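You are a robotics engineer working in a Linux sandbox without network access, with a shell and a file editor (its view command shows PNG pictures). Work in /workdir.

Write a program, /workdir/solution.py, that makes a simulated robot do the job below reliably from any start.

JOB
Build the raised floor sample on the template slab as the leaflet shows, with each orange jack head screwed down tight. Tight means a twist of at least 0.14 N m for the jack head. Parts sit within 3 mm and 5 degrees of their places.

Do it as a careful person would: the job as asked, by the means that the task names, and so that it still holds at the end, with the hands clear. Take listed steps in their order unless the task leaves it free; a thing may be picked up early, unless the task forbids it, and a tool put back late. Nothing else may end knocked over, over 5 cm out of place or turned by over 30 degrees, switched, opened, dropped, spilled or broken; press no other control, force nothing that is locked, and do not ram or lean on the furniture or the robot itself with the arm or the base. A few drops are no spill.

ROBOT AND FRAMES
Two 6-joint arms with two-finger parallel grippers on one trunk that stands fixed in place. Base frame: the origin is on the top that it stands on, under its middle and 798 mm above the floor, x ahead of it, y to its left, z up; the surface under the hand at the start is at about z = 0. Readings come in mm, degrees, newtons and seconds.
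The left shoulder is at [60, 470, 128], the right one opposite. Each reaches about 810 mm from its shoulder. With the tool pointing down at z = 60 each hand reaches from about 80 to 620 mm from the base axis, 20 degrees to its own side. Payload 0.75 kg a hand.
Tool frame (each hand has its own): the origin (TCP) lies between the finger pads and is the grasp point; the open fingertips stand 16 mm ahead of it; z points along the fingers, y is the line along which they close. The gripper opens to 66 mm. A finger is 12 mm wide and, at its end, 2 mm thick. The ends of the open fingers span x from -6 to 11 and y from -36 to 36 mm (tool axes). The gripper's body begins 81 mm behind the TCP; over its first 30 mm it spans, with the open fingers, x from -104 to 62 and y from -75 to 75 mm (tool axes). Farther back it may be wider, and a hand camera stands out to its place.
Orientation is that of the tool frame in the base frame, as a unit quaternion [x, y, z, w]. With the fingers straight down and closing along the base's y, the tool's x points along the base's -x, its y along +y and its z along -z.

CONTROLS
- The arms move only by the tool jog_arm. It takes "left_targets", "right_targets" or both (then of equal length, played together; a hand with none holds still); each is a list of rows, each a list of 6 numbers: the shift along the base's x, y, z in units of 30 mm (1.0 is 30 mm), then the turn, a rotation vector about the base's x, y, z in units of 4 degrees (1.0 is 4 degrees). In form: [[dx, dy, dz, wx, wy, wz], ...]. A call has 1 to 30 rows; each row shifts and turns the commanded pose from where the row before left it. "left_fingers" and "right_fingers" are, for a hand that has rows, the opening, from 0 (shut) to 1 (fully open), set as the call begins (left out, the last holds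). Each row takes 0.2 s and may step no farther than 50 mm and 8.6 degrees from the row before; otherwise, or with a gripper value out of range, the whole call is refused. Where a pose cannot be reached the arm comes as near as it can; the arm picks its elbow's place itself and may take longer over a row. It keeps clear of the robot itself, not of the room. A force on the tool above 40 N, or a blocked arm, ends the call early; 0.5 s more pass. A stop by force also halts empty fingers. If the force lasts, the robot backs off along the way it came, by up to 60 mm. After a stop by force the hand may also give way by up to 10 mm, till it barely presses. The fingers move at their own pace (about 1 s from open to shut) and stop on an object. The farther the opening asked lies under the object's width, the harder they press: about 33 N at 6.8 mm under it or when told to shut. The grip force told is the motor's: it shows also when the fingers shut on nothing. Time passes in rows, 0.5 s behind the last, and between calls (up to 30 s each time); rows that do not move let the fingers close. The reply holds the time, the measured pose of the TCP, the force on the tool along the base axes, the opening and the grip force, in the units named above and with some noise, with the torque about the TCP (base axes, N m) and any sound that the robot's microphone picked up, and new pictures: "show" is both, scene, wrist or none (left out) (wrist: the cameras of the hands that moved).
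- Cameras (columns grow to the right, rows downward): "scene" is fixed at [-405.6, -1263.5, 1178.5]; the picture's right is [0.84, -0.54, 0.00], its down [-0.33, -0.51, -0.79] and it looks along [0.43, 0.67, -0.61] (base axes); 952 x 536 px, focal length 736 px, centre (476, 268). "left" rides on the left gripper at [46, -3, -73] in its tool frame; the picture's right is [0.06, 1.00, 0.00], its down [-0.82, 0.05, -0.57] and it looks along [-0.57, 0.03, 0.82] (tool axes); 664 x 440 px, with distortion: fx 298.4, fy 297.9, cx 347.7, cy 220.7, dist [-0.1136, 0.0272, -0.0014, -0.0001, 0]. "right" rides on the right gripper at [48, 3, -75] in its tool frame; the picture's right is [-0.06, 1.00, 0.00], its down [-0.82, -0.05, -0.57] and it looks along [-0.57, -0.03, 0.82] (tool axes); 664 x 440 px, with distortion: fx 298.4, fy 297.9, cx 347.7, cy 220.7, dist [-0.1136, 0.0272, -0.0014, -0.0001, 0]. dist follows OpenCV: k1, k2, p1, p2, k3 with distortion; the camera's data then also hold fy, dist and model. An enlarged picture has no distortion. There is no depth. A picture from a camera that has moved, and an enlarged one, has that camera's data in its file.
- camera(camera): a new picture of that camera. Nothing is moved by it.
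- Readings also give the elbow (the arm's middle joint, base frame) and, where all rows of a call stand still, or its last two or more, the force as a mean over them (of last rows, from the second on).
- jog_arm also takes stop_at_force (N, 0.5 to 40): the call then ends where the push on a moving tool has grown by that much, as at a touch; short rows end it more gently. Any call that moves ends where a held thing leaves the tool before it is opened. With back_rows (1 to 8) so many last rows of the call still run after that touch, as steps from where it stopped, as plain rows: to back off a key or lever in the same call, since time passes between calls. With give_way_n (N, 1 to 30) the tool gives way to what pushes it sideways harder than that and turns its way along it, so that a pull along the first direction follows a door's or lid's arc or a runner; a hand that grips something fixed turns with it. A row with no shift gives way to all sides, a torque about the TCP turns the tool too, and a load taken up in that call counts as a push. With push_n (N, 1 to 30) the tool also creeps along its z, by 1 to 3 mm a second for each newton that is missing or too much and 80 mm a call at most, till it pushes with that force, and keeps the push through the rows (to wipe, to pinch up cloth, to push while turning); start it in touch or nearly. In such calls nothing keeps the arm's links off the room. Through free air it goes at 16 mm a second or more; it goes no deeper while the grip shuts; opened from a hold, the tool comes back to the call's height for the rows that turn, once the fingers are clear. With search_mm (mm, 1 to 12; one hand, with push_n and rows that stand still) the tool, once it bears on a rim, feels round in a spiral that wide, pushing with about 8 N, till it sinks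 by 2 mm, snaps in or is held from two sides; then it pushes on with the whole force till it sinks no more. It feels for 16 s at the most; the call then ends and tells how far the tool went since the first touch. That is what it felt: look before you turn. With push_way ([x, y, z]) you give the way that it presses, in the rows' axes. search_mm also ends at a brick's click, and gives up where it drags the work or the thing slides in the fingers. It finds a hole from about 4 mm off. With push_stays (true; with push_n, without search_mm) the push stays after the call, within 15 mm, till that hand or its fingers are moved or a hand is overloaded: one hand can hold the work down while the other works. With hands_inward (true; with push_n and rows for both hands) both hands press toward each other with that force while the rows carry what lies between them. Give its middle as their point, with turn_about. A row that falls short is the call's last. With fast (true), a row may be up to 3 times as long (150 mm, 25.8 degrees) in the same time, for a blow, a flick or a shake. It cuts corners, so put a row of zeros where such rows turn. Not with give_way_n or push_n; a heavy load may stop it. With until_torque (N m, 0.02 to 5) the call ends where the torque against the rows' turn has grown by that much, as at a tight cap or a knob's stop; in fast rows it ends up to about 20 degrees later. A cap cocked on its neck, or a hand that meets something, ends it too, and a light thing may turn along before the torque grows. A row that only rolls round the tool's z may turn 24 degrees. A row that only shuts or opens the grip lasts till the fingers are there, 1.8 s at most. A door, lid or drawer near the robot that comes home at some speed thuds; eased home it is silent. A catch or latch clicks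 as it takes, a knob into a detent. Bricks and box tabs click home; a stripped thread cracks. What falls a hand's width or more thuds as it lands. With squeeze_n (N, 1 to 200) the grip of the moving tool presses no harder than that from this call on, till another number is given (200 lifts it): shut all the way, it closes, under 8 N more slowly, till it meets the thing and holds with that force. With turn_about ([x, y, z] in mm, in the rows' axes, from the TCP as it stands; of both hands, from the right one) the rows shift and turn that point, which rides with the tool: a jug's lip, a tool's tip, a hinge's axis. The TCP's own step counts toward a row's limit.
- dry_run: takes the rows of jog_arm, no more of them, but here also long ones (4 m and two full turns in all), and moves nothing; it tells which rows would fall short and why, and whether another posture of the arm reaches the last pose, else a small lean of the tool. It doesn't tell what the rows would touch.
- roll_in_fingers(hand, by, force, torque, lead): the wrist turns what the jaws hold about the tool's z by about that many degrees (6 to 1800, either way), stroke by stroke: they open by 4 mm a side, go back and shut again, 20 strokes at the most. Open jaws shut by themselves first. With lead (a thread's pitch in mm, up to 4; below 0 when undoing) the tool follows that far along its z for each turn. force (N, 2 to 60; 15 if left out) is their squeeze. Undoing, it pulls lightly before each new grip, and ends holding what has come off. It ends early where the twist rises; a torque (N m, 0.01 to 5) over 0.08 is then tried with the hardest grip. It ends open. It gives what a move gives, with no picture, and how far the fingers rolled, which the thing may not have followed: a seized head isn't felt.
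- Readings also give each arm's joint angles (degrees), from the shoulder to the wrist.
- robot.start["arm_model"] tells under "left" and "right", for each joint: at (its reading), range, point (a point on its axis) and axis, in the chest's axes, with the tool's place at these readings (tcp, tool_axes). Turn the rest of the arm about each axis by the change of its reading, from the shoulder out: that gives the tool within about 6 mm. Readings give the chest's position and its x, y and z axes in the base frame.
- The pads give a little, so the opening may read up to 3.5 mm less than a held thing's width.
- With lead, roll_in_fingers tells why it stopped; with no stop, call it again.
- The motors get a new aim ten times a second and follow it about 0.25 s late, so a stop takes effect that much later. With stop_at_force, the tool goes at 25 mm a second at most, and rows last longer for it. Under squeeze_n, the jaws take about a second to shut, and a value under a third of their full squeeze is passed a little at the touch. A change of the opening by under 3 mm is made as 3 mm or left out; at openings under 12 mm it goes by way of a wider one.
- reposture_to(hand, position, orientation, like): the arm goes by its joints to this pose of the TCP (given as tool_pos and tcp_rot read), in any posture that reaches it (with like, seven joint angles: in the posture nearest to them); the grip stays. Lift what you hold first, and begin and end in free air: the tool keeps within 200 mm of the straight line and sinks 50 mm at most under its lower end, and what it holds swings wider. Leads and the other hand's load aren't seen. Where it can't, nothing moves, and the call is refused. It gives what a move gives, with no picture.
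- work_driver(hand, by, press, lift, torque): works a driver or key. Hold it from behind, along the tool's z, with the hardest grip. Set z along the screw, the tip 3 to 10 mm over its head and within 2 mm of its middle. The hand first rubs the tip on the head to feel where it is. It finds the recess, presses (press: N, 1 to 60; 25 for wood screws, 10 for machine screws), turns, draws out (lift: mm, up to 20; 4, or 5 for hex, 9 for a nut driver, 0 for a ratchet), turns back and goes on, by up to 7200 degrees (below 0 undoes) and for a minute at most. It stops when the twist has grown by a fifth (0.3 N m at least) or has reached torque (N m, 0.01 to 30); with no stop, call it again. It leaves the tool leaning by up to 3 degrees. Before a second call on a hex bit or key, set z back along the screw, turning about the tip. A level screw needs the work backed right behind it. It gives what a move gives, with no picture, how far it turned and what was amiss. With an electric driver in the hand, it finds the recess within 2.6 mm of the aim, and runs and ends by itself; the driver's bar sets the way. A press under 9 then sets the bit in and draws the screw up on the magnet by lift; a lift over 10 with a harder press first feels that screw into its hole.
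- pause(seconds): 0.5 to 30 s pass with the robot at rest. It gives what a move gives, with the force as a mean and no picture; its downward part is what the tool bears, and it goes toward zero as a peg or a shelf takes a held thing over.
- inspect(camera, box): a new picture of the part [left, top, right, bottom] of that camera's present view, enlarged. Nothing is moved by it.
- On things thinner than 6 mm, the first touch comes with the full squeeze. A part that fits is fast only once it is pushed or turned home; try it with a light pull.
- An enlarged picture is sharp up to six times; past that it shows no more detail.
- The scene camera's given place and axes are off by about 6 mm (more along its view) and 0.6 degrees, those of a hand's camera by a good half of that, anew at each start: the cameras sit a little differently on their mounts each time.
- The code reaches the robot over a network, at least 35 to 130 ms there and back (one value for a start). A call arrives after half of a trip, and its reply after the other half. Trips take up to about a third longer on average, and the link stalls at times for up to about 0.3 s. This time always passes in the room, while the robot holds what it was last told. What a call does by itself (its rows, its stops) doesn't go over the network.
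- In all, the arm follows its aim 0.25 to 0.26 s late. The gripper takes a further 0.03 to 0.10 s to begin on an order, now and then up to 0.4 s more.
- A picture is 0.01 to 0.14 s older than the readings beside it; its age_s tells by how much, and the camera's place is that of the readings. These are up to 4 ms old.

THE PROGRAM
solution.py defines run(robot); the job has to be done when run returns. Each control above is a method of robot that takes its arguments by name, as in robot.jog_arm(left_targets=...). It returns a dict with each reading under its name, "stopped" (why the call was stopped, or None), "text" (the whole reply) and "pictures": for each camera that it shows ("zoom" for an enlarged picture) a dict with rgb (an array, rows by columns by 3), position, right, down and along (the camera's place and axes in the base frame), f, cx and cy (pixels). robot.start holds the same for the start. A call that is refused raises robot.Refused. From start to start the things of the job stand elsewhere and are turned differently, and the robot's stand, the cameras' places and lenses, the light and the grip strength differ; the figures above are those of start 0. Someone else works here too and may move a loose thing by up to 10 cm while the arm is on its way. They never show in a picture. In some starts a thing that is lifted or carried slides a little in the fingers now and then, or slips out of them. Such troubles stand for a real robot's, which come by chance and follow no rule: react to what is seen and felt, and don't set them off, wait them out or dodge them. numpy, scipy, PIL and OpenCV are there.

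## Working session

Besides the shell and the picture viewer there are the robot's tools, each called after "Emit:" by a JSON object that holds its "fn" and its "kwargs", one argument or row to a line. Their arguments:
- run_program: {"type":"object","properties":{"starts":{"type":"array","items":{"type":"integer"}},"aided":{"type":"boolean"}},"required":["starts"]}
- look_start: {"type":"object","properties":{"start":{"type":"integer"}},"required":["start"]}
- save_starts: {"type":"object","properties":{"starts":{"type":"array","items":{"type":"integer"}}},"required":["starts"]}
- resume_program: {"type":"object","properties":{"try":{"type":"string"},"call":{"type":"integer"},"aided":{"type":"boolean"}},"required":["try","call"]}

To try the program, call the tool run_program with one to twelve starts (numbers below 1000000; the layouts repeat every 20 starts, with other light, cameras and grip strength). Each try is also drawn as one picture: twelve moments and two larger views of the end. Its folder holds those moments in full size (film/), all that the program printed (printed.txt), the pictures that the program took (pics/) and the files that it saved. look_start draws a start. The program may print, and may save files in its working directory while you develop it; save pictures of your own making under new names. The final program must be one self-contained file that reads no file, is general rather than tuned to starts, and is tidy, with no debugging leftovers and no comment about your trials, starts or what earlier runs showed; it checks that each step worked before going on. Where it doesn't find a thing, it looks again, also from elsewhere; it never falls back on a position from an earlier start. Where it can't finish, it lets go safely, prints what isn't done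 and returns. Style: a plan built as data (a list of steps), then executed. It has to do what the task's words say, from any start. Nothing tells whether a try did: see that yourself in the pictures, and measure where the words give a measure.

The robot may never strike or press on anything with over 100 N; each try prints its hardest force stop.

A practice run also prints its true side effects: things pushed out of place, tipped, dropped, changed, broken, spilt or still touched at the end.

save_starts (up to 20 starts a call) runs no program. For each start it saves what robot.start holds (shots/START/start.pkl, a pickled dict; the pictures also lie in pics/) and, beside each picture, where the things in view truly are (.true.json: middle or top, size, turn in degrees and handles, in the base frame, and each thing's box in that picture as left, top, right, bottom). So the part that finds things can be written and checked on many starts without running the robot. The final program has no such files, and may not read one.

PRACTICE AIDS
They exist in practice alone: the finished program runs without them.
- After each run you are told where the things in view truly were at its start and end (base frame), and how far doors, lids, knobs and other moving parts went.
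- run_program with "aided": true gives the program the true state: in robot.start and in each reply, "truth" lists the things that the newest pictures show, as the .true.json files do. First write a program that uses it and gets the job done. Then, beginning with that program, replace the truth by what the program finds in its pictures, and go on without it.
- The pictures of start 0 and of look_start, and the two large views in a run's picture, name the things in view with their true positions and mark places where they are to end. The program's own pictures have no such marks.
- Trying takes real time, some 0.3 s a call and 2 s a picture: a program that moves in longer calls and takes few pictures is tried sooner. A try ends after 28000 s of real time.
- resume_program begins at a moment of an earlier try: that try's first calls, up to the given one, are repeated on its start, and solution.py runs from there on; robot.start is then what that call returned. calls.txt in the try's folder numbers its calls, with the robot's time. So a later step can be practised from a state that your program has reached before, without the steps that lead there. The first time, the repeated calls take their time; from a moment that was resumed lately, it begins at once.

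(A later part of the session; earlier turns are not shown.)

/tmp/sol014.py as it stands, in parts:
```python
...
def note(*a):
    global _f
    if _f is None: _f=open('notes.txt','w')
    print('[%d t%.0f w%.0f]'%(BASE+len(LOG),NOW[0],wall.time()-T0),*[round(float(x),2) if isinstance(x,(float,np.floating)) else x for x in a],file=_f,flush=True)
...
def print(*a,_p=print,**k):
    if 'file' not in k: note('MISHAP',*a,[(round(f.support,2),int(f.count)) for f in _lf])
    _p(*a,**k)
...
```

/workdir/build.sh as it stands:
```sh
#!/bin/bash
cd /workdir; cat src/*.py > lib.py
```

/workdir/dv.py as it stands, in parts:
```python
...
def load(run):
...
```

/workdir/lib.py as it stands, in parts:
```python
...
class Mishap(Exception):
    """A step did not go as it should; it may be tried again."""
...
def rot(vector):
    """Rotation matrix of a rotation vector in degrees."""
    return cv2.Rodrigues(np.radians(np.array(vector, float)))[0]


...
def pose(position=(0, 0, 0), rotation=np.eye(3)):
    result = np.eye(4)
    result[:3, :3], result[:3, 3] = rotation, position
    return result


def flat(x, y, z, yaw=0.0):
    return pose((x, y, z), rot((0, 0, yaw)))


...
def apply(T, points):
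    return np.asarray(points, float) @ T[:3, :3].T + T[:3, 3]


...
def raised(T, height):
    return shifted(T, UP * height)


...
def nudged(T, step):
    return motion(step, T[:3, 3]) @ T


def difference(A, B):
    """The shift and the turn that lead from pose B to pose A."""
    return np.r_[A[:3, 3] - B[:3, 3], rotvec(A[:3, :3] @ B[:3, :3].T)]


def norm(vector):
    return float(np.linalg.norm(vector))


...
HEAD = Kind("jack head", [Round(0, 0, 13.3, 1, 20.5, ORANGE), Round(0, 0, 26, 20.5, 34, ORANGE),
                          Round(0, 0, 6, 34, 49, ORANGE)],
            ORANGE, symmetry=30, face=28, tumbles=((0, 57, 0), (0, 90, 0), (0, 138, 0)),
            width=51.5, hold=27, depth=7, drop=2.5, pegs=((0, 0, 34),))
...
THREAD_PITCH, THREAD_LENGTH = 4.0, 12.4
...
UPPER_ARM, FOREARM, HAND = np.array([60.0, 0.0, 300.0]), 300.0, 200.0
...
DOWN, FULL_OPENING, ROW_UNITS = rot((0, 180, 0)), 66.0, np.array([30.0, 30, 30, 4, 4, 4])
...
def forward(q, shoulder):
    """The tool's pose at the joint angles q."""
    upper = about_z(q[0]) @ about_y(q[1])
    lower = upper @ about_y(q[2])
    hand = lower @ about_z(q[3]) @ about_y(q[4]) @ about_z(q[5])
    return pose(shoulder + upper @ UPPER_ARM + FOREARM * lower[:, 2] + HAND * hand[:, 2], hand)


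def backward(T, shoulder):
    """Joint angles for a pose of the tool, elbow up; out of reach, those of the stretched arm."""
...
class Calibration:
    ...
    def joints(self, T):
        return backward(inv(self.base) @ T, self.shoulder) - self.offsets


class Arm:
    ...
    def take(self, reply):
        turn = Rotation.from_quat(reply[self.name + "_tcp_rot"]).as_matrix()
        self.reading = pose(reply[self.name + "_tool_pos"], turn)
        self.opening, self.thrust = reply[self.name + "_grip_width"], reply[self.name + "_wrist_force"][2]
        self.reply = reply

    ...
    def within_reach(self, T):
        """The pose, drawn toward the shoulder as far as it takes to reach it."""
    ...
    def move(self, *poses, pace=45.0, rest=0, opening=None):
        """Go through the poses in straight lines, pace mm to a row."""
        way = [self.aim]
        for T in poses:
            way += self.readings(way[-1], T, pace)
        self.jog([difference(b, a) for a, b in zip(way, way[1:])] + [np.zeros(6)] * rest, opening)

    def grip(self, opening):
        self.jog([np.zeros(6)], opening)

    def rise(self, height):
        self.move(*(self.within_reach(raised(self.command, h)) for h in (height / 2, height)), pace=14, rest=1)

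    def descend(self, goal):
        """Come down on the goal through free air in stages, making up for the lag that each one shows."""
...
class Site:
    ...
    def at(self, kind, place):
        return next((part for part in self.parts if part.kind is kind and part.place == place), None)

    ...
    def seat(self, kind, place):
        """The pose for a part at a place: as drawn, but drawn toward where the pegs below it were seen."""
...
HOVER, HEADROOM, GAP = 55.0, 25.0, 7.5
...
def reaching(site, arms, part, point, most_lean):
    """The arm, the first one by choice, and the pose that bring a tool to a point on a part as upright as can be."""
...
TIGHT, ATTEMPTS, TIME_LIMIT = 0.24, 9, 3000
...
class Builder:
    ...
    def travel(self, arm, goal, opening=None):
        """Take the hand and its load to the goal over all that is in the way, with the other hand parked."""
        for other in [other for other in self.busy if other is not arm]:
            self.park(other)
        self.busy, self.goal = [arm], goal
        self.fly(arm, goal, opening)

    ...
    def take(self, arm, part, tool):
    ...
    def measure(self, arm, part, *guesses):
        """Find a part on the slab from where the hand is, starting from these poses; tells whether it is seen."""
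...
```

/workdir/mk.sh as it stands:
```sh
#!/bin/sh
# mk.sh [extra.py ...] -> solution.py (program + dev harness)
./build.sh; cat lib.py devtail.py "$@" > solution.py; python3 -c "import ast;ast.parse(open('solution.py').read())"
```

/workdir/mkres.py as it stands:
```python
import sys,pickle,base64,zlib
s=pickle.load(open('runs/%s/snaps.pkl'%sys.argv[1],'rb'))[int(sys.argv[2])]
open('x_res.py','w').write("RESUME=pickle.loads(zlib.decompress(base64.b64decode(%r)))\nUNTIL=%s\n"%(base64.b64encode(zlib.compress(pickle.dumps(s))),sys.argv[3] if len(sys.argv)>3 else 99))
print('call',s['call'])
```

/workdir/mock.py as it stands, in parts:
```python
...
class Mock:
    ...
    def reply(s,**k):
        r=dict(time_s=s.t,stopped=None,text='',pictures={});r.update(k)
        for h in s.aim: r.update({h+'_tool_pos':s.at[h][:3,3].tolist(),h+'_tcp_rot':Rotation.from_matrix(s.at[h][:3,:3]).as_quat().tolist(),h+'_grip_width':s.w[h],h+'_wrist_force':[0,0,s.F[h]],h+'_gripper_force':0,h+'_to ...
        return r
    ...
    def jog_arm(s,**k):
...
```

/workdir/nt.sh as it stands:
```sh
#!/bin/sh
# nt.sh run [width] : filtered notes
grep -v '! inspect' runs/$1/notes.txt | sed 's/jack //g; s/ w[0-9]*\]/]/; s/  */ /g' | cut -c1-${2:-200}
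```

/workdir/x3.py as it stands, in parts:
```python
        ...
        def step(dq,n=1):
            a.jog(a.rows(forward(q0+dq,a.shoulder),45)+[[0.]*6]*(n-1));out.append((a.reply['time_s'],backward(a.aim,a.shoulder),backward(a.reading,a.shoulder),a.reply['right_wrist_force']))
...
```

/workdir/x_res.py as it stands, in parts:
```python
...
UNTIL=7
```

```bash
cd /workdir && cat > x6.py <<'E'
def rows(a,steps,**k):
    a.take(a.robot.jog_arm(**{a.name+'_targets':(np.array(steps)/ROW_UNITS).tolist()},**k))
    if not a.reply['stopped']:
        for s in steps: a.aim=nudged(a.aim,s)
    return a.reply['stopped']
def st(a,tag):
    r=a.reply;note('   ',tag,'q5',r[a.name+'_joint angles'][6],'lag',difference(a.reading,a.aim),'F',np.array(r[a.name+'_wrist_force']),'M',r[a.name+'_torque'],'w',a.opening,'at',a.tool[:3,3])
def bear(a,force):
    q=backward(a.aim,a.shoulder);r1=norm((a.reading[:3,3]-a.shoulder)[:2]);r2=FOREARM*np.sin(np.radians(q[1]+q[2]))
    d=difference(forward(q+force*np.array([0,r1/5000,r2/3500,0,0,0]),a.shoulder),a.aim);rows(a,[d/3]*3)
def screw(self,step):
    part=self.site.at(HEAD,step.place)
    arm,tool=reaching(self.site,self.busy_first,part,apply(part.T,(0,0,HEAD.hold)),6)
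    arm.aim=arm.aim@pose(rotation=rot((-.8,-.57,.34)))
    def home(): return raised(self.site.seat(HEAD,step.place),-THREAD_LENGTH)
    def thread_left():
        self.travel(arm,raised(tool,HOVER-8),FULL_OPENING)
        if not self.measure(arm,part,*(raised(home(),share*THREAD_LENGTH) for share in (0,0.5,1))): raise Mishap("the jack head isn't seen in its place")
        return part.T[2,3]-home()[2,3]
    def wound(T,q): return T@flat(0,0,0,q-arm.model.joints(T)[5])
    left=thread_left();note('left',left,'home',home()[:3,3]);total=0;done=False
    for k in range(8):
        grasp=wound(pose(apply(home(),(0,0,HEAD.hold+max(left,0)-2)),tool[:3,:3]),-160 if k<2 else -60)
        arm.move(arm.within_reach(raised(grasp,38)));st(arm,'free')
        arm.descend(grasp);arm.grip(0);st(arm,'grip');bear(arm,14);st(arm,'load')
        q0=arm.reply[arm.name+'_joint angles'][6];lag=difference(arm.aim,arm.reading)
        for n in [[7]*7+[4],[5]*10+[3],[10,10]][min(k,2)]:
            c=(lag-difference(arm.aim,arm.reading))*(1,1,0,0,0,0)*(k==1)
            s=rows(arm,[np.r_[c[:3]*(i==0),arm.aim[:3,2]*6] for i in range(n)],until_torque=0.17);st(arm,'roll')
            if s:
                note(arm.reply['text'][:200]);arm.aim=arm.reading;done=True;break
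        if done:
            rows(arm,[np.zeros(6)]*3);st(arm,'rest')
            for i in range(12):
                if arm.reply[arm.name+'_torque'][2]>0.26: break
                rows(arm,[np.r_[0,0,0,arm.aim[:3,2]*3]]);st(arm,'fin')
        d=arm.reply[arm.name+'_joint angles'][6]-q0;total+=d;left-=d/90;note('total',total,'left',left)
        if not done: bear(arm,-8)
        st(arm,'unload');arm.grip(66);st(arm,'open');arm.rise(38);st(arm,'up')
        if done: break
    note('left',thread_left());st(arm,'hover')
    grasp=wound(pose(apply(home(),(0,0,HEAD.hold-2)),tool[:3,:3]),-60)
    arm.move(arm.within_reach(raised(grasp,38)));st(arm,'free');arm.descend(grasp);arm.grip(0);bear(arm,14);out=[]
    for i in range(24):
        rows(arm,[np.r_[0,0,0,arm.aim[:3,2]*(2 if i<4 else 6)]]);out.append('%.1f:%.2f'%(arm.reply[arm.name+'_joint angles'][6],arm.reply[arm.name+'_torque'][2]))
        if 'crack' in arm.reply['text']: out.append('CRACK')
    note(' '.join(out));bear(arm,-8);arm.grip(66);arm.rise(40);note('left',thread_left())
Builder.screw=screw;ATTEMPTS=1
E
./mk.sh x_res.py x6.py
```

```text
(no output)
```

Emit:
{"fn": "resume_program", "kwargs": {
  "try": "014_start47",
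  "call": 203
}}

```text
start 47: the program ran to its end; ended at 473 s after 135 calls; force stops 0; side effects: none; picture: runs/016_start47/film.png
truly, at the start (base frame, mm): jack foot middle [512.0, 427.0, 29.0], turned 123.0 degrees; jack foot middle [523.0, -278.0, 29.0], turned -99.0 degrees; jack foot middle [298.0, 321.0, 29.0], turned 149.0 degrees; jack foot middle [281.0, -255.0, 29.0], turned 25.0 degrees; pine batten middle [350.0, -175.0, 31.0], turned 0.0 degrees; drilled floorboard middle [530.0, -90.0, 17.0], turned 0.0 degrees; pine batten middle [350.0, 215.0, 31.0], turned 0.0 degrees; drilled floorboard middle [530.0, 130.0, 17.0], turned 0.0 degrees; jack head middle [312.0, 423.0, 35.0], turned 37.0 degrees; jack head middle [417.0, -258.0, 35.0], turned -177.0 degrees; jack head middle [496.0, 305.0, 35.0], turned -145.0 degrees; jack head middle [328.0, -403.0, 35.0], turned 123.0 degrees; template slab middle [345.0, 20.0, 22.0], turned -90.0 degrees; teal work board middle [495.0, 20.0, 5.0], turned -90.0 degrees; leaflet middle [684.0, 20.0, 142.0], turned -90.0 degrees
truly, at the end (base frame, mm): jack foot middle [284.0, 115.0, 49.0], turned 90.0 degrees; jack foot middle [404.0, -76.0, 49.0], turned -1.0 degrees; jack foot middle [405.0, 114.0, 49.0], turned 90.0 degrees; jack foot middle [285.0, -75.0, 49.0], turned 90.0 degrees; pine batten middle [350.0, -175.0, 31.0], turned 0.0 degrees; drilled floorboard middle [530.0, -90.0, 17.0], turned 0.0 degrees; pine batten middle [350.0, 215.0, 31.0], turned 0.0 degrees; drilled floorboard middle [530.0, 130.0, 17.0], turned 0.0 degrees; jack head middle [312.0, 423.0, 35.0], turned 37.0 degrees; jack head middle [417.0, -258.0, 35.0], turned -177.0 degrees; jack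 head middle [496.0, 305.0, 35.0], turned -145.0 degrees; jack head middle [404.0, -76.0, 75.0], turned 123.0 degrees
```

```bash
cd /workdir && ./nt.sh 016_start47 330 | grep -v refit | head -150
```

```text
[203 t0] STEP 6 screw head at (60, -95)
[203 t0] reaching right [409.2 -69.8 88.9 180. -90. ]
[205 t281] locate [(0.76, 207)] slab [347.3 23.5 35. 0. 0.7] corr [ 0.1 -0.1 -0.8 0.1 0.1 0. ]
[205 t281] measured True head [ 60.5 -95.2 26.7 1.2 120. ]
[205 t281] left 12.13 home [408.6 -70.3 49.6]
[206 t285] free q5 -160.2 lag [ 3.1 -0.6 0.3 -1.2 0.8 -0.1] F [1.5 0.5 1.2] M [-0.08, 0.09, 0.0] w 65.9 at [411.7 -71. 124.8]
[210 t288] down [-0.2 -0.1 0.6 -0. 0. -0.1] F 0.4
[211 t290] grip q5 -160.0 lag [ 1.8 -0.4 -9.1 -1.9 1.2 0.2] F [ 0.7 1.2 -0.1] M [-0.03, -0.02, -0.04] w 50.0 at [407.6 -69.6 87.6]
[212 t291] load q5 -159.9 lag [ 5.4 3.3 9.5 0.2 -0.6 0.2] F [4.5 4.6 9. ] M [-0.03, -0.09, -0.04] w 50.0 at [407.1 -70.6 86.9]
[213 t293] roll q5 -118.2 lag [ 5.3 2.9 9.2 0.3 -0.6 0.5] F [3.9 4. 6.7] M [-0.01, 0.02, 0.06] w 50.0 at [407. -71. 86.6]
[214 t295] roll q5 -76.4 lag [ 5.1 3.1 8.8 0.3 -0.5 0.6] F [4.5 4.8 5.1] M [0.1, -0.11, 0.04] w 50.0 at [406.8 -70.8 86.2]
[215 t297] roll q5 -34.3 lag [ 5.4 2.9 8.4 0.3 -0.5 0.5] F [8.1 7.2 9.1] M [-0.04, 0.04, 0.03] w 50.0 at [407.1 -71. 85.8]
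[216 t299] roll q5 7.5 lag [ 5.4 2.7 8.4 0.4 -0.5 0.6] F [3.4 3.2 5.2] M [0.16, -0.13, 0.02] w 50.0 at [407.1 -71.2 85.8]
[217 t301] roll q5 49.7 lag [ 5.4 2.7 7.5 0.4 -0.4 0.3] F [4.7 4.8 3.4] M [0.1, -0.05, 0.07] w 50.0 at [407.1 -71.2 84.9]
[218 t302] roll q5 91.9 lag [ 5.4 2.8 7.1 0.5 -0.4 0.2] F [5.6 5.6 0.6] M [0.3, -0.23, 0.02] w 50.0 at [407.1 -71.1 84.5]
[219 t305] roll q5 133.7 lag [ 5.8 2.3 5.9 0.2 -0.4 0.4] F [2.2 1.7 1.9] M [0.2, -0.29, 0.08] w 50.0 at [407.5 -71.6 83.3]
[220 t306] roll q5 157.9 lag [ 5.5 2.2 5.7 0.2 -0.6 0.3] F [3.8 3.8 4. ] M [0.11, -0.26, 0.04] w 50.0 at [407.2 -71.7 83.1]
[220 t306] total 317.8 left 8.6
[221 t307] unload q5 158.2 lag [ 3.1 -0.8 -5.1 -1. 0.5 -0.1] F [2.7 1. 0.1] M [0.16, -0.21, 0.0] w 50.0 at [407.2 -71.9 83.3]
[222 t308] open q5 158.2 lag [ 1.6 -2.2 -4.6 -1.3 0.8 -0.1] F [-2. -2.5 -0.4] M [0.05, -0.09, 0.01] w 65.9 at [405.7 -73.3 83.7]
[223 t310] up q5 158.2 lag [ 1.9 -1.5 -12.4 -2.1 1.4 -0. ] F [ 0.2 0.5 -1.5] M [0.04, -0.03, 0.01] w 65.9 at [406. -72.7 113.7]
[225 t318] free q5 -159.7 lag [-0.3 -0.8 2. -1. 0.6 -0.3] F [0.3 0.4 0.7] M [-0.03, 0.07, 0.0] w 65.9 at [408.2 -71.1 123. ]
[229 t322] down [-1.3 0.9 1. 0.3 0.2 0.3] F 0.5
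[230 t324] grip q5 -160.4 lag [ 0.2 0.4 2.1 -0.8 0.6 0.1] F [-0.2 0. 1.9] M [0.03, -0.07, 0.04] w 50.2 at [407.8 -70. 83.1]
[231 t325] load q5 -160.4 lag [ 4.5 5.1 21.1 1.3 -1.3 0.3] F [ 3.9 5.2 16.2] M [-0.05, 0.12, -0.04] w 50.2 at [407.6 -70.4 82.9]
[232 t326] roll q5 -130.7 lag [ 4.6 4.5 20.8 1.1 -1.2 0.6] F [ 2.7 2. 13.3] M [0.2, -0.1, 0.04] w 50.2 at [407.7 -71. 82.6]
[233 t328] roll q5 -100.9 lag [ 4.5 4.7 20.4 1.2 -1.2 0.7] F [ 4.6 5.4 15.9] M [0.06, -0.02, 0.01] w 50.2 at [407.8 -71.4 82.2]
[234 t330] roll q5 -71.0 lag [ 4.4 5.1 19.9 1.2 -1.1 0.7] F [ 2. 3.6 14.2] M [0.2, -0.37, 0.05] w 50.2 at [407.7 -71.4 81.7]
[235 t331] roll q5 -40.9 lag [ 4.3 4.9 19.6 1.3 -1.1 0.6] F [ 1.5 3.1 15.4] M [0.02, -0.4, 0.01] w 50.0 at [407.5 -71.6 81.4]
[236 t333] roll q5 -11.0 lag [ 4.2 4.9 19.5 1.2 -1.1 0.8] F [ 4. 5.4 13.8] M [-0.15, -0.43, 0.02] w 50.0 at [407.2 -71.8 81.3]
[237 t334] roll q5 19.0 lag [ 4.1 5.3 19.1 1.2 -1.1 0.7] F [ 2.2 3.3 13.2] M [-0.16, -0.16, 0.04] w 50.0 at [406.8 -71.6 80.9]
[238 t336] roll q5 49.1 lag [ 4.3 5.3 18.4 1.1 -1. 0.7] F [ 6.7 6.9 12.1] M [-0.16, 0.0, 0.08] w 50.0 at [406.6 -71.4 80.2]
[239 t338] roll q5 79.2 lag [ 4.5 5.5 18. 1.4 -1.2 0.7] F [ 7.2 9.5 14.7] M [-0.17, 0.11, 0.02] w 50.0 at [406.6 -71. 79.9]
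[240 t339] roll q5 109.3 lag [ 4.6 5.2 17.7 1.4 -1.1 0.5] F [ 6.2 6.4 10.9] M [0.03, -0.08, 0.04] w 50.0 at [406.7 -70.9 79.6]
[241 t341] roll q5 139.4 lag [ 4.9 5.3 17.4 1.3 -1.5 0.5] F [2.1 2.7 9. ] M [0.25, -0.45, 0.05] w 50.0 at [407.1 -70.7 79.2]
[242 t342] roll q5 157.5 lag [ 4.7 5.1 17.1 1.1 -1.4 0.5] F [ 1.6 2.5 10.1] M [0.01, -0.32, 0.04] w 50.0 at [407.2 -70.7 78.9]
[242 t342] total 635.7 left 5.07
[243 t343] unload q5 157.6 lag [ 2.1 2.1 6.2 -0.1 -0.3 0.4] F [4.5 5.7 6.2] M [-0.09, -0.09, 0.03] w 50.0 at [407.2 -70.7 78.8]
[244 t345] open q5 157.6 lag [ 1.9 2.4 6.3 0. -0.3 0.4] F [0.1 0.6 0.2] M [-0.06, 0.02, 0.0] w 65.9 at [407. -70.4 78.9]
[245 t347] up q5 157.8 lag [-1.2 -1.1 -9.7 -1.8 1.3 0.2] F [-0.3 0. -2.6] M [0.09, -0.09, -0.01] w 65.9 at [404. -74. 100.7]
[246 t353] free q5 -59.9 lag [-1.3 -1.4 3.2 -1. 1. -0.3] F [-4.4 -4.6 -2. ] M [0.14, -0.07, 0.01] w 65.9 at [407.3 -71.7 120.7]
[251 t357] down [-0.5 -0.9 -2. -0.2 0.1 -0. ] F 0.0
[252 t359] grip q5 -60.0 lag [ 0.5 -1.7 4.7 -0.7 0.7 -0.1] F [-1.6 -0.8 3. ] M [-0.03, 0.03, -0.01] w 48.9 at [408. -71. 77.5]
[253 t360] load q5 -59.9 lag [ 4.9 3.4 23.7 1.3 -1.2 -0.1] F [ 3.5 3.1 19. ] M [-0.09, 0.12, 0.01] w 48.9 at [407.8 -71.2 77.4]
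[254 t362] roll q5 -0.4 lag [ 4.4 3.4 23.2 1.3 -1.1 0.4] F [ 2.2 3.1 17. ] M [-0.02, 0.1, 0.01] w 48.9 at [407.3 -71.2 76.9]
[255 t365] roll q5 59.8 lag [ 3.9 3.6 22.2 1.3 -1.1 0.2] F [ 0.6 0.6 15.2] M [0.29, 0.04, 0.05] w 48.9 at [406.8 -71. 75.9]
[255 t365] total 755.4 left 3.74
[256 t366] unload q5 59.9 lag [ 1.2 0.6 11.3 0.3 -0.1 0. ] F [ 0.3 -0.8 10.1] M [0.13, 0.03, 0.02] w 48.9 at [406.8 -70.9 75.9]
[257 t368] open q5 59.9 lag [ 1. 0.9 11.4 0.4 0. 0. ] F [0.6 1.5 0.9] M [-0.05, 0.02, -0.02] w 65.9 at [406.7 -70.6 76. ]
[258 t370] up q5 60.0 lag [-1.1 -2.9 -7. -1.5 1.2 0.1] F [-1.7 -1.8 -3.1] M [0.1, -0.03, 0.03] w 65.9 at [404.6 -74.4 95.3]
[259 t374] free q5 -59.8 lag [-1.7 -0.7 -3.9 -1.1 1. -0.3] F [-3.1 -2.4 -1.7] M [0.07, -0.06, 0.0] w 65.9 at [406.9 -71. 112.3]
[263 t377] down [-1. -0.7 -0.8 -0. 0.1 -0. ] F 0.3
[264 t379] grip q5 -60.1 lag [-2.5 -0.4 -3.7 -1.2 1.3 0.2] F [4.1 4.7 2.2] M [-0.12, 0.22, 0.01] w 50.0 at [407.8 -70.9 77.6]
[265 t380] load q5 -60.1 lag [ 1.7 4.3 15.5 0.9 -0.5 0.2] F [ 1.2 2.6 10.9] M [0.01, 0.18, -0.01] w 50.0 at [407.6 -71.2 77.6]
[266 t382] roll q5 -0.6 lag [ 1.3 4. 14.6 1. -0.6 0.6] F [0.4 2. 9.6] M [0.03, -0.22, 0.03] w 50.0 at [407.2 -71.5 76.7]
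[267 t385] roll q5 59.3 lag [ 1. 4.1 14. 0.9 -0.7 0.8] F [1.3 2.2 8.7] M [-0.05, -0.1, 0.03] w 50.0 at [406.9 -71.4 76.1]
[267 t385] total 874.8 left 2.41
[268 t386] unload q5 59.5 lag [-1.7 1.3 3.3 -0.4 0.4 0.6] F [-1.6 -1.5 -0.8] M [0.24, -0.18, 0.02] w 50.0 at [406.8 -71.3 76.3]
[269 t387] open q5 59.5 lag [-2. -1.2 3.3 -0.7 0.7 0.4] F [-3.3 -3.7 -0.4] M [0.08, -0.11, 0.02] w 65.9 at [406.5 -73.8 76.2]
[270 t389] up q5 59.8 lag [-1. -0.8 -8.4 -1.5 1.2 0.3] F [-0.8 0.1 -2. ] M [0.1, -0.07, 0.02] w 65.9 at [407.4 -73.4 102.3]
[271 t392] free q5 -59.7 lag [-0.5 -0.7 2.7 -0.8 1. -0.4] F [-1.6 -1.7 0.3] M [-0.08, 0.06, 0.0] w 65.9 at [408.1 -71. 117.6]
[276 t397] down [-0.2 -0.2 -1.1 0.3 -0.1 0.3] F 0.8
[277 t398] grip q5 -60.3 lag [ 0.1 -0.5 3.6 -0.6 0.9 0.1] F [1. 1. 2.4] M [-0.02, -0.02, 0.0] w 49.4 at [408. -70.6 75.1]
[278 t400] load q5 -60.2 lag [ 4.7 4.7 22.6 1.5 -1. 0.1] F [ 2.6 3.2 18.5] M [-0.05, 0.23, -0.02] w 49.4 at [407.9 -70.8 75. ]
[279 t402] roll q5 -0.3 lag [ 4.6 4.2 21.9 1.3 -1. 0.2] F [ 3. 3.1 16.9] M [-0.05, -0.02, 0.01] w 49.4 at [407.8 -71.3 74.3]
[280 t405] roll q5 59.6 lag [ 4.1 4. 21.1 1.3 -1. 0.4] F [ 0.4 1.7 14.1] M [-0.12, -0.01, 0.01] w 49.1 at [407.3 -71.5 73.5]
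[280 t405] total 994.6 left 1.08
[281 t406] unload q5 60.0 lag [ 1.2 1.1 10.3 0.1 -0.2 -0. ] F [0.8 0. 7.8] M [-0.11, 0.05, 0.05] w 49.1 at [407.1 -71.3 73.5]
[282 t408] open q5 60.0 lag [ 1. 1.3 10.3 0.2 -0.1 0.1] F [0.8 1.6 0.2] M [-0.08, 0.0, -0.05] w 65.9 at [407. -71.1 73.5]
[283 t410] up q5 60.0 lag [-1.4 -1.6 -5.8 -1.4 1.3 0. ] F [-0.7 -1.7 -1.1] M [0.08, -0.14, 0.01] w 65.9 at [404.5 -74. 95.2]
[284 t413] free q5 -60.1 lag [-1.3 0. 2.8 -0.7 0.9 0. ] F [-4.5 -5.1 -1.6] M [0.11, -0.06, 0.01] w 65.9 at [407.3 -70.3 116.4]
[288 t417] down [ 1.1 -0. -0. -0. -0. -0. ] F 0.2
[289 t419] grip q5 -60.1 lag [-0.7 0.4 3.9 -0.7 0.9 0.2] F [0.5 0.7 3.6] M [-0.03, -0.06, -0.01] w 48.6 at [408.3 -70.2 72.7]
[290 t420] load q5 -60.1 lag [ 3.9 5.6 22.7 1.4 -1. 0.2] F [ 2.2 2.9 17.7] M [-0.02, 0.09, -0.04] w 48.6 at [408.2 -70.4 72.5]
[291 t423] roll q5 -0.2 lag [ 3.5 5.2 22. 1.4 -1.1 0.3] F [ 4.3 5.5 17.4] M [-0.16, 0.03, 0.05] w 48.6 at [407.8 -70.8 71.8]
[292 t424] ! jog_arm stopped in row 5 (right hand): the torque grew by the amount asked; the commanded pose is now the measured one {'stopped in row 5 (right hand)': 'the torque grew by the amount asked; the commanded pose is now the measured one'}
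[292 t424] roll q5 22.9 lag [ 3.2 5.4 21.8 1.4 -2.2 -22.8] F [1.4 1.8 3.2] M [-0.14, -0.06, -0.09] w 48.6 at [407.5 -70.6 71.6]
[292 t424] time_s: 424.3
left_tool_pos: [232.9, 428.4, 303.2]
left_tcp_rot: [0.146, 0.989, 0.001, 0.005]
left_wrist_force: [0.5, -0.3, -0.5]
left_torque: [0.0, 0.0, 0.01]
left_grip_width: 65.9
left_gripper_force
[293 t425] rest q5 22.7 lag [ 0. -0.1 0. -0. 0. 0.1] F [0.8 0.6 2. ] M [-0.13, -0.09, -0.08] w 48.6 at [407.5 -70.7 71.6]
[294 t426] fin q5 24.4 lag [ 0. -0.1 0. -0.1 -0.1 1.6] F [2.2 1.2 1.3] M [-0.03, 0.09, 0.06] w 48.6 at [407.4 -70.7 71.5]
[295 t427] fin q5 26.2 lag [-0.2 -0.1 0. -0.1 0. 2.8] F [-0.1 -0.9 1.9] M [0.06, 0.06, 0.27] w 48.6 at [407.2 -70.7 71.5]
[295 t427] total 1080.9 left 0.12
[295 t427] unload q5 26.2 lag [-0.2 -0.1 0. -0.1 0. 2.8] F [-0.1 -0.9 1.9] M [0.06, 0.06, 0.27] w 48.6 at [407.2 -70.7 71.5]
[296 t428] open q5 27.9 lag [-0.4 0.2 0. -0.1 -0. 1.2] F [-0.1 0.8 0.6] M [-0.02, -0.02, 0.02] w 65.6 at [407. -70.4 71.5]
[297 t430] up q5 27.9 lag [ -1. -0.5 -13.2 -1.1 0.9 1.1] F [ 0.4 1.6 -1.6] M [0.03, -0.08, 0.01] w 65.6 at [406.5 -71.1 96.2]
[299 t433] locate [(0.76, 210)] slab [346.7 23.1 35. 0. 0.6] corr [ 0. -0.1 -0.7 0.1 0. 0. ]
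[299 t433] measured True head [ 59.7 -95.6 15. 0.7 120. ]
[299 t433] left 0.42
[299 t433] hover q5 -41.1 lag [-0.5 1.2 0.9 0.2 1.4 1.1] F [1.9 3.3 1.8] M [-0.12, 0.05, 0.0] w 65.6 at [408.7 -68.7 136.8]
[300 t434] free q5 -61.3 lag [0.6 1.1 2.7 0.2 1.7 0.7] F [0.8 0.8 0.9] M [0.0, 0.07, -0.04] w 65.6 at [408.4 -69.8 115.3]
[305 t439] down [-0.3 1. 1.2 0.1 -0.2 0.1] F 1.4
[331 t461] -59.8:0.27 -58.9:0.38 -58.2:0.70 -57.9:0.89 -52.8:1.01 -45.0:0.79 -38.8:0.75 -33.5:0.85 -26.9:0.76 -19.5:0.53 -14.7:0.73 -9.7:0.90 -2.5:0.76 4.1:0.64 9.1:0.82 14.7:0.88 21.6:0.74 28.5:0.64 32.6:0.90 39.4:0.83 46.8:0.59 52.0:0.71 57.9:0.78 66.0:0.50
[336 t469] locate [(0.77, 206)] slab [346.4 23. 35. 0. 0.6] corr [ 0. -0.1 -1. 0.1 0. 0. ]
[336 t469] measured True head [ 59.7 -95.9 15.5 0.9 120. ]
[336 t469] left 0.88
[338 t473] END
```

```bash
cd /workdir
./nt.sh 014_start53 250 | grep -v refit | grep -B6 -A3 "out of reach" | head -50; python3 - <<'E'
import pickle
L=pickle.load(open('/workdir/runs/016_start47/log.pkl','rb'))
print({k for n,name,a,r,_ in L for k in r if not k.startswith(('left','right'))})
print([ (n,r['stopped']) for n,name,a,r,_ in L if r.get('stopped')])
E
```

```text
[450 t1494] STEP 12 screw head at (-60, 95)
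[450 t1494] reaching left [283.7 -35.5 88.9 178.5 120. ]
[452 t1495] locate [(0.76, 170)] slab [ 343.6 -130.6 35. 0. -0. ] corr [ 0. 0.2 0.3 -0.2 0. -0. ]
[452 t1495] measured True head [-59.4 94.6 26.7 0.9 -60.3]
[457 t1500] down [-0.2 0.3 -0.8 0. 0.1 0.4] F 0.6
[458 t1565] ! roll_in_fingers None {'fingers rolled': 276.0, 'strokes': 5}
[459 t1566] ! jog_arm None {'left hand out of reach, approached as far as the arm can': 'row 6 (row 6: joint 6 at its end (1 is at the shoulder); short by 9.0 mm and 1.0 degrees)'}
[459 t1566] MISHAP the left arm stopped: out of reach [(0.76, 72), (0.76, 74)]
[461 t1569] reaching left [283.8 -35.8 88.7 178.5 90. ]
[462 t1573] ! jog_arm None {'left hand out of reach, approached as far as the arm can': 'row 19 (row 19: the arm is stretched; short by 3.0 mm and 5.0 degrees)'}
[462 t1573] MISHAP the left arm stopped: out of reach [(0.76, 72), (0.76, 74)]
[464 t1576] reaching left [283.8 -35.8 88.7 178.5 150. ]
[466 t1579] locate [(0.76, 165)] slab [ 343.4 -130.4 35. 0. -0.1] corr [ 0.1 0.2 0.4 -0.2 0.1 -0. ]
[466 t1579] measured True head [-61.3 94.9 24. 1. -60.3]
{'time_s', 'chest position', 'chest axes', 'stopped in row 5 (right hand)', 'stopped', '0.88 times; it has an f, cx and cy of its own', 'text', 'wall'}
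[(292, 'stopped in row 5 (right hand): the torque grew by the amount asked; the commanded pose is now the measured one')]
```

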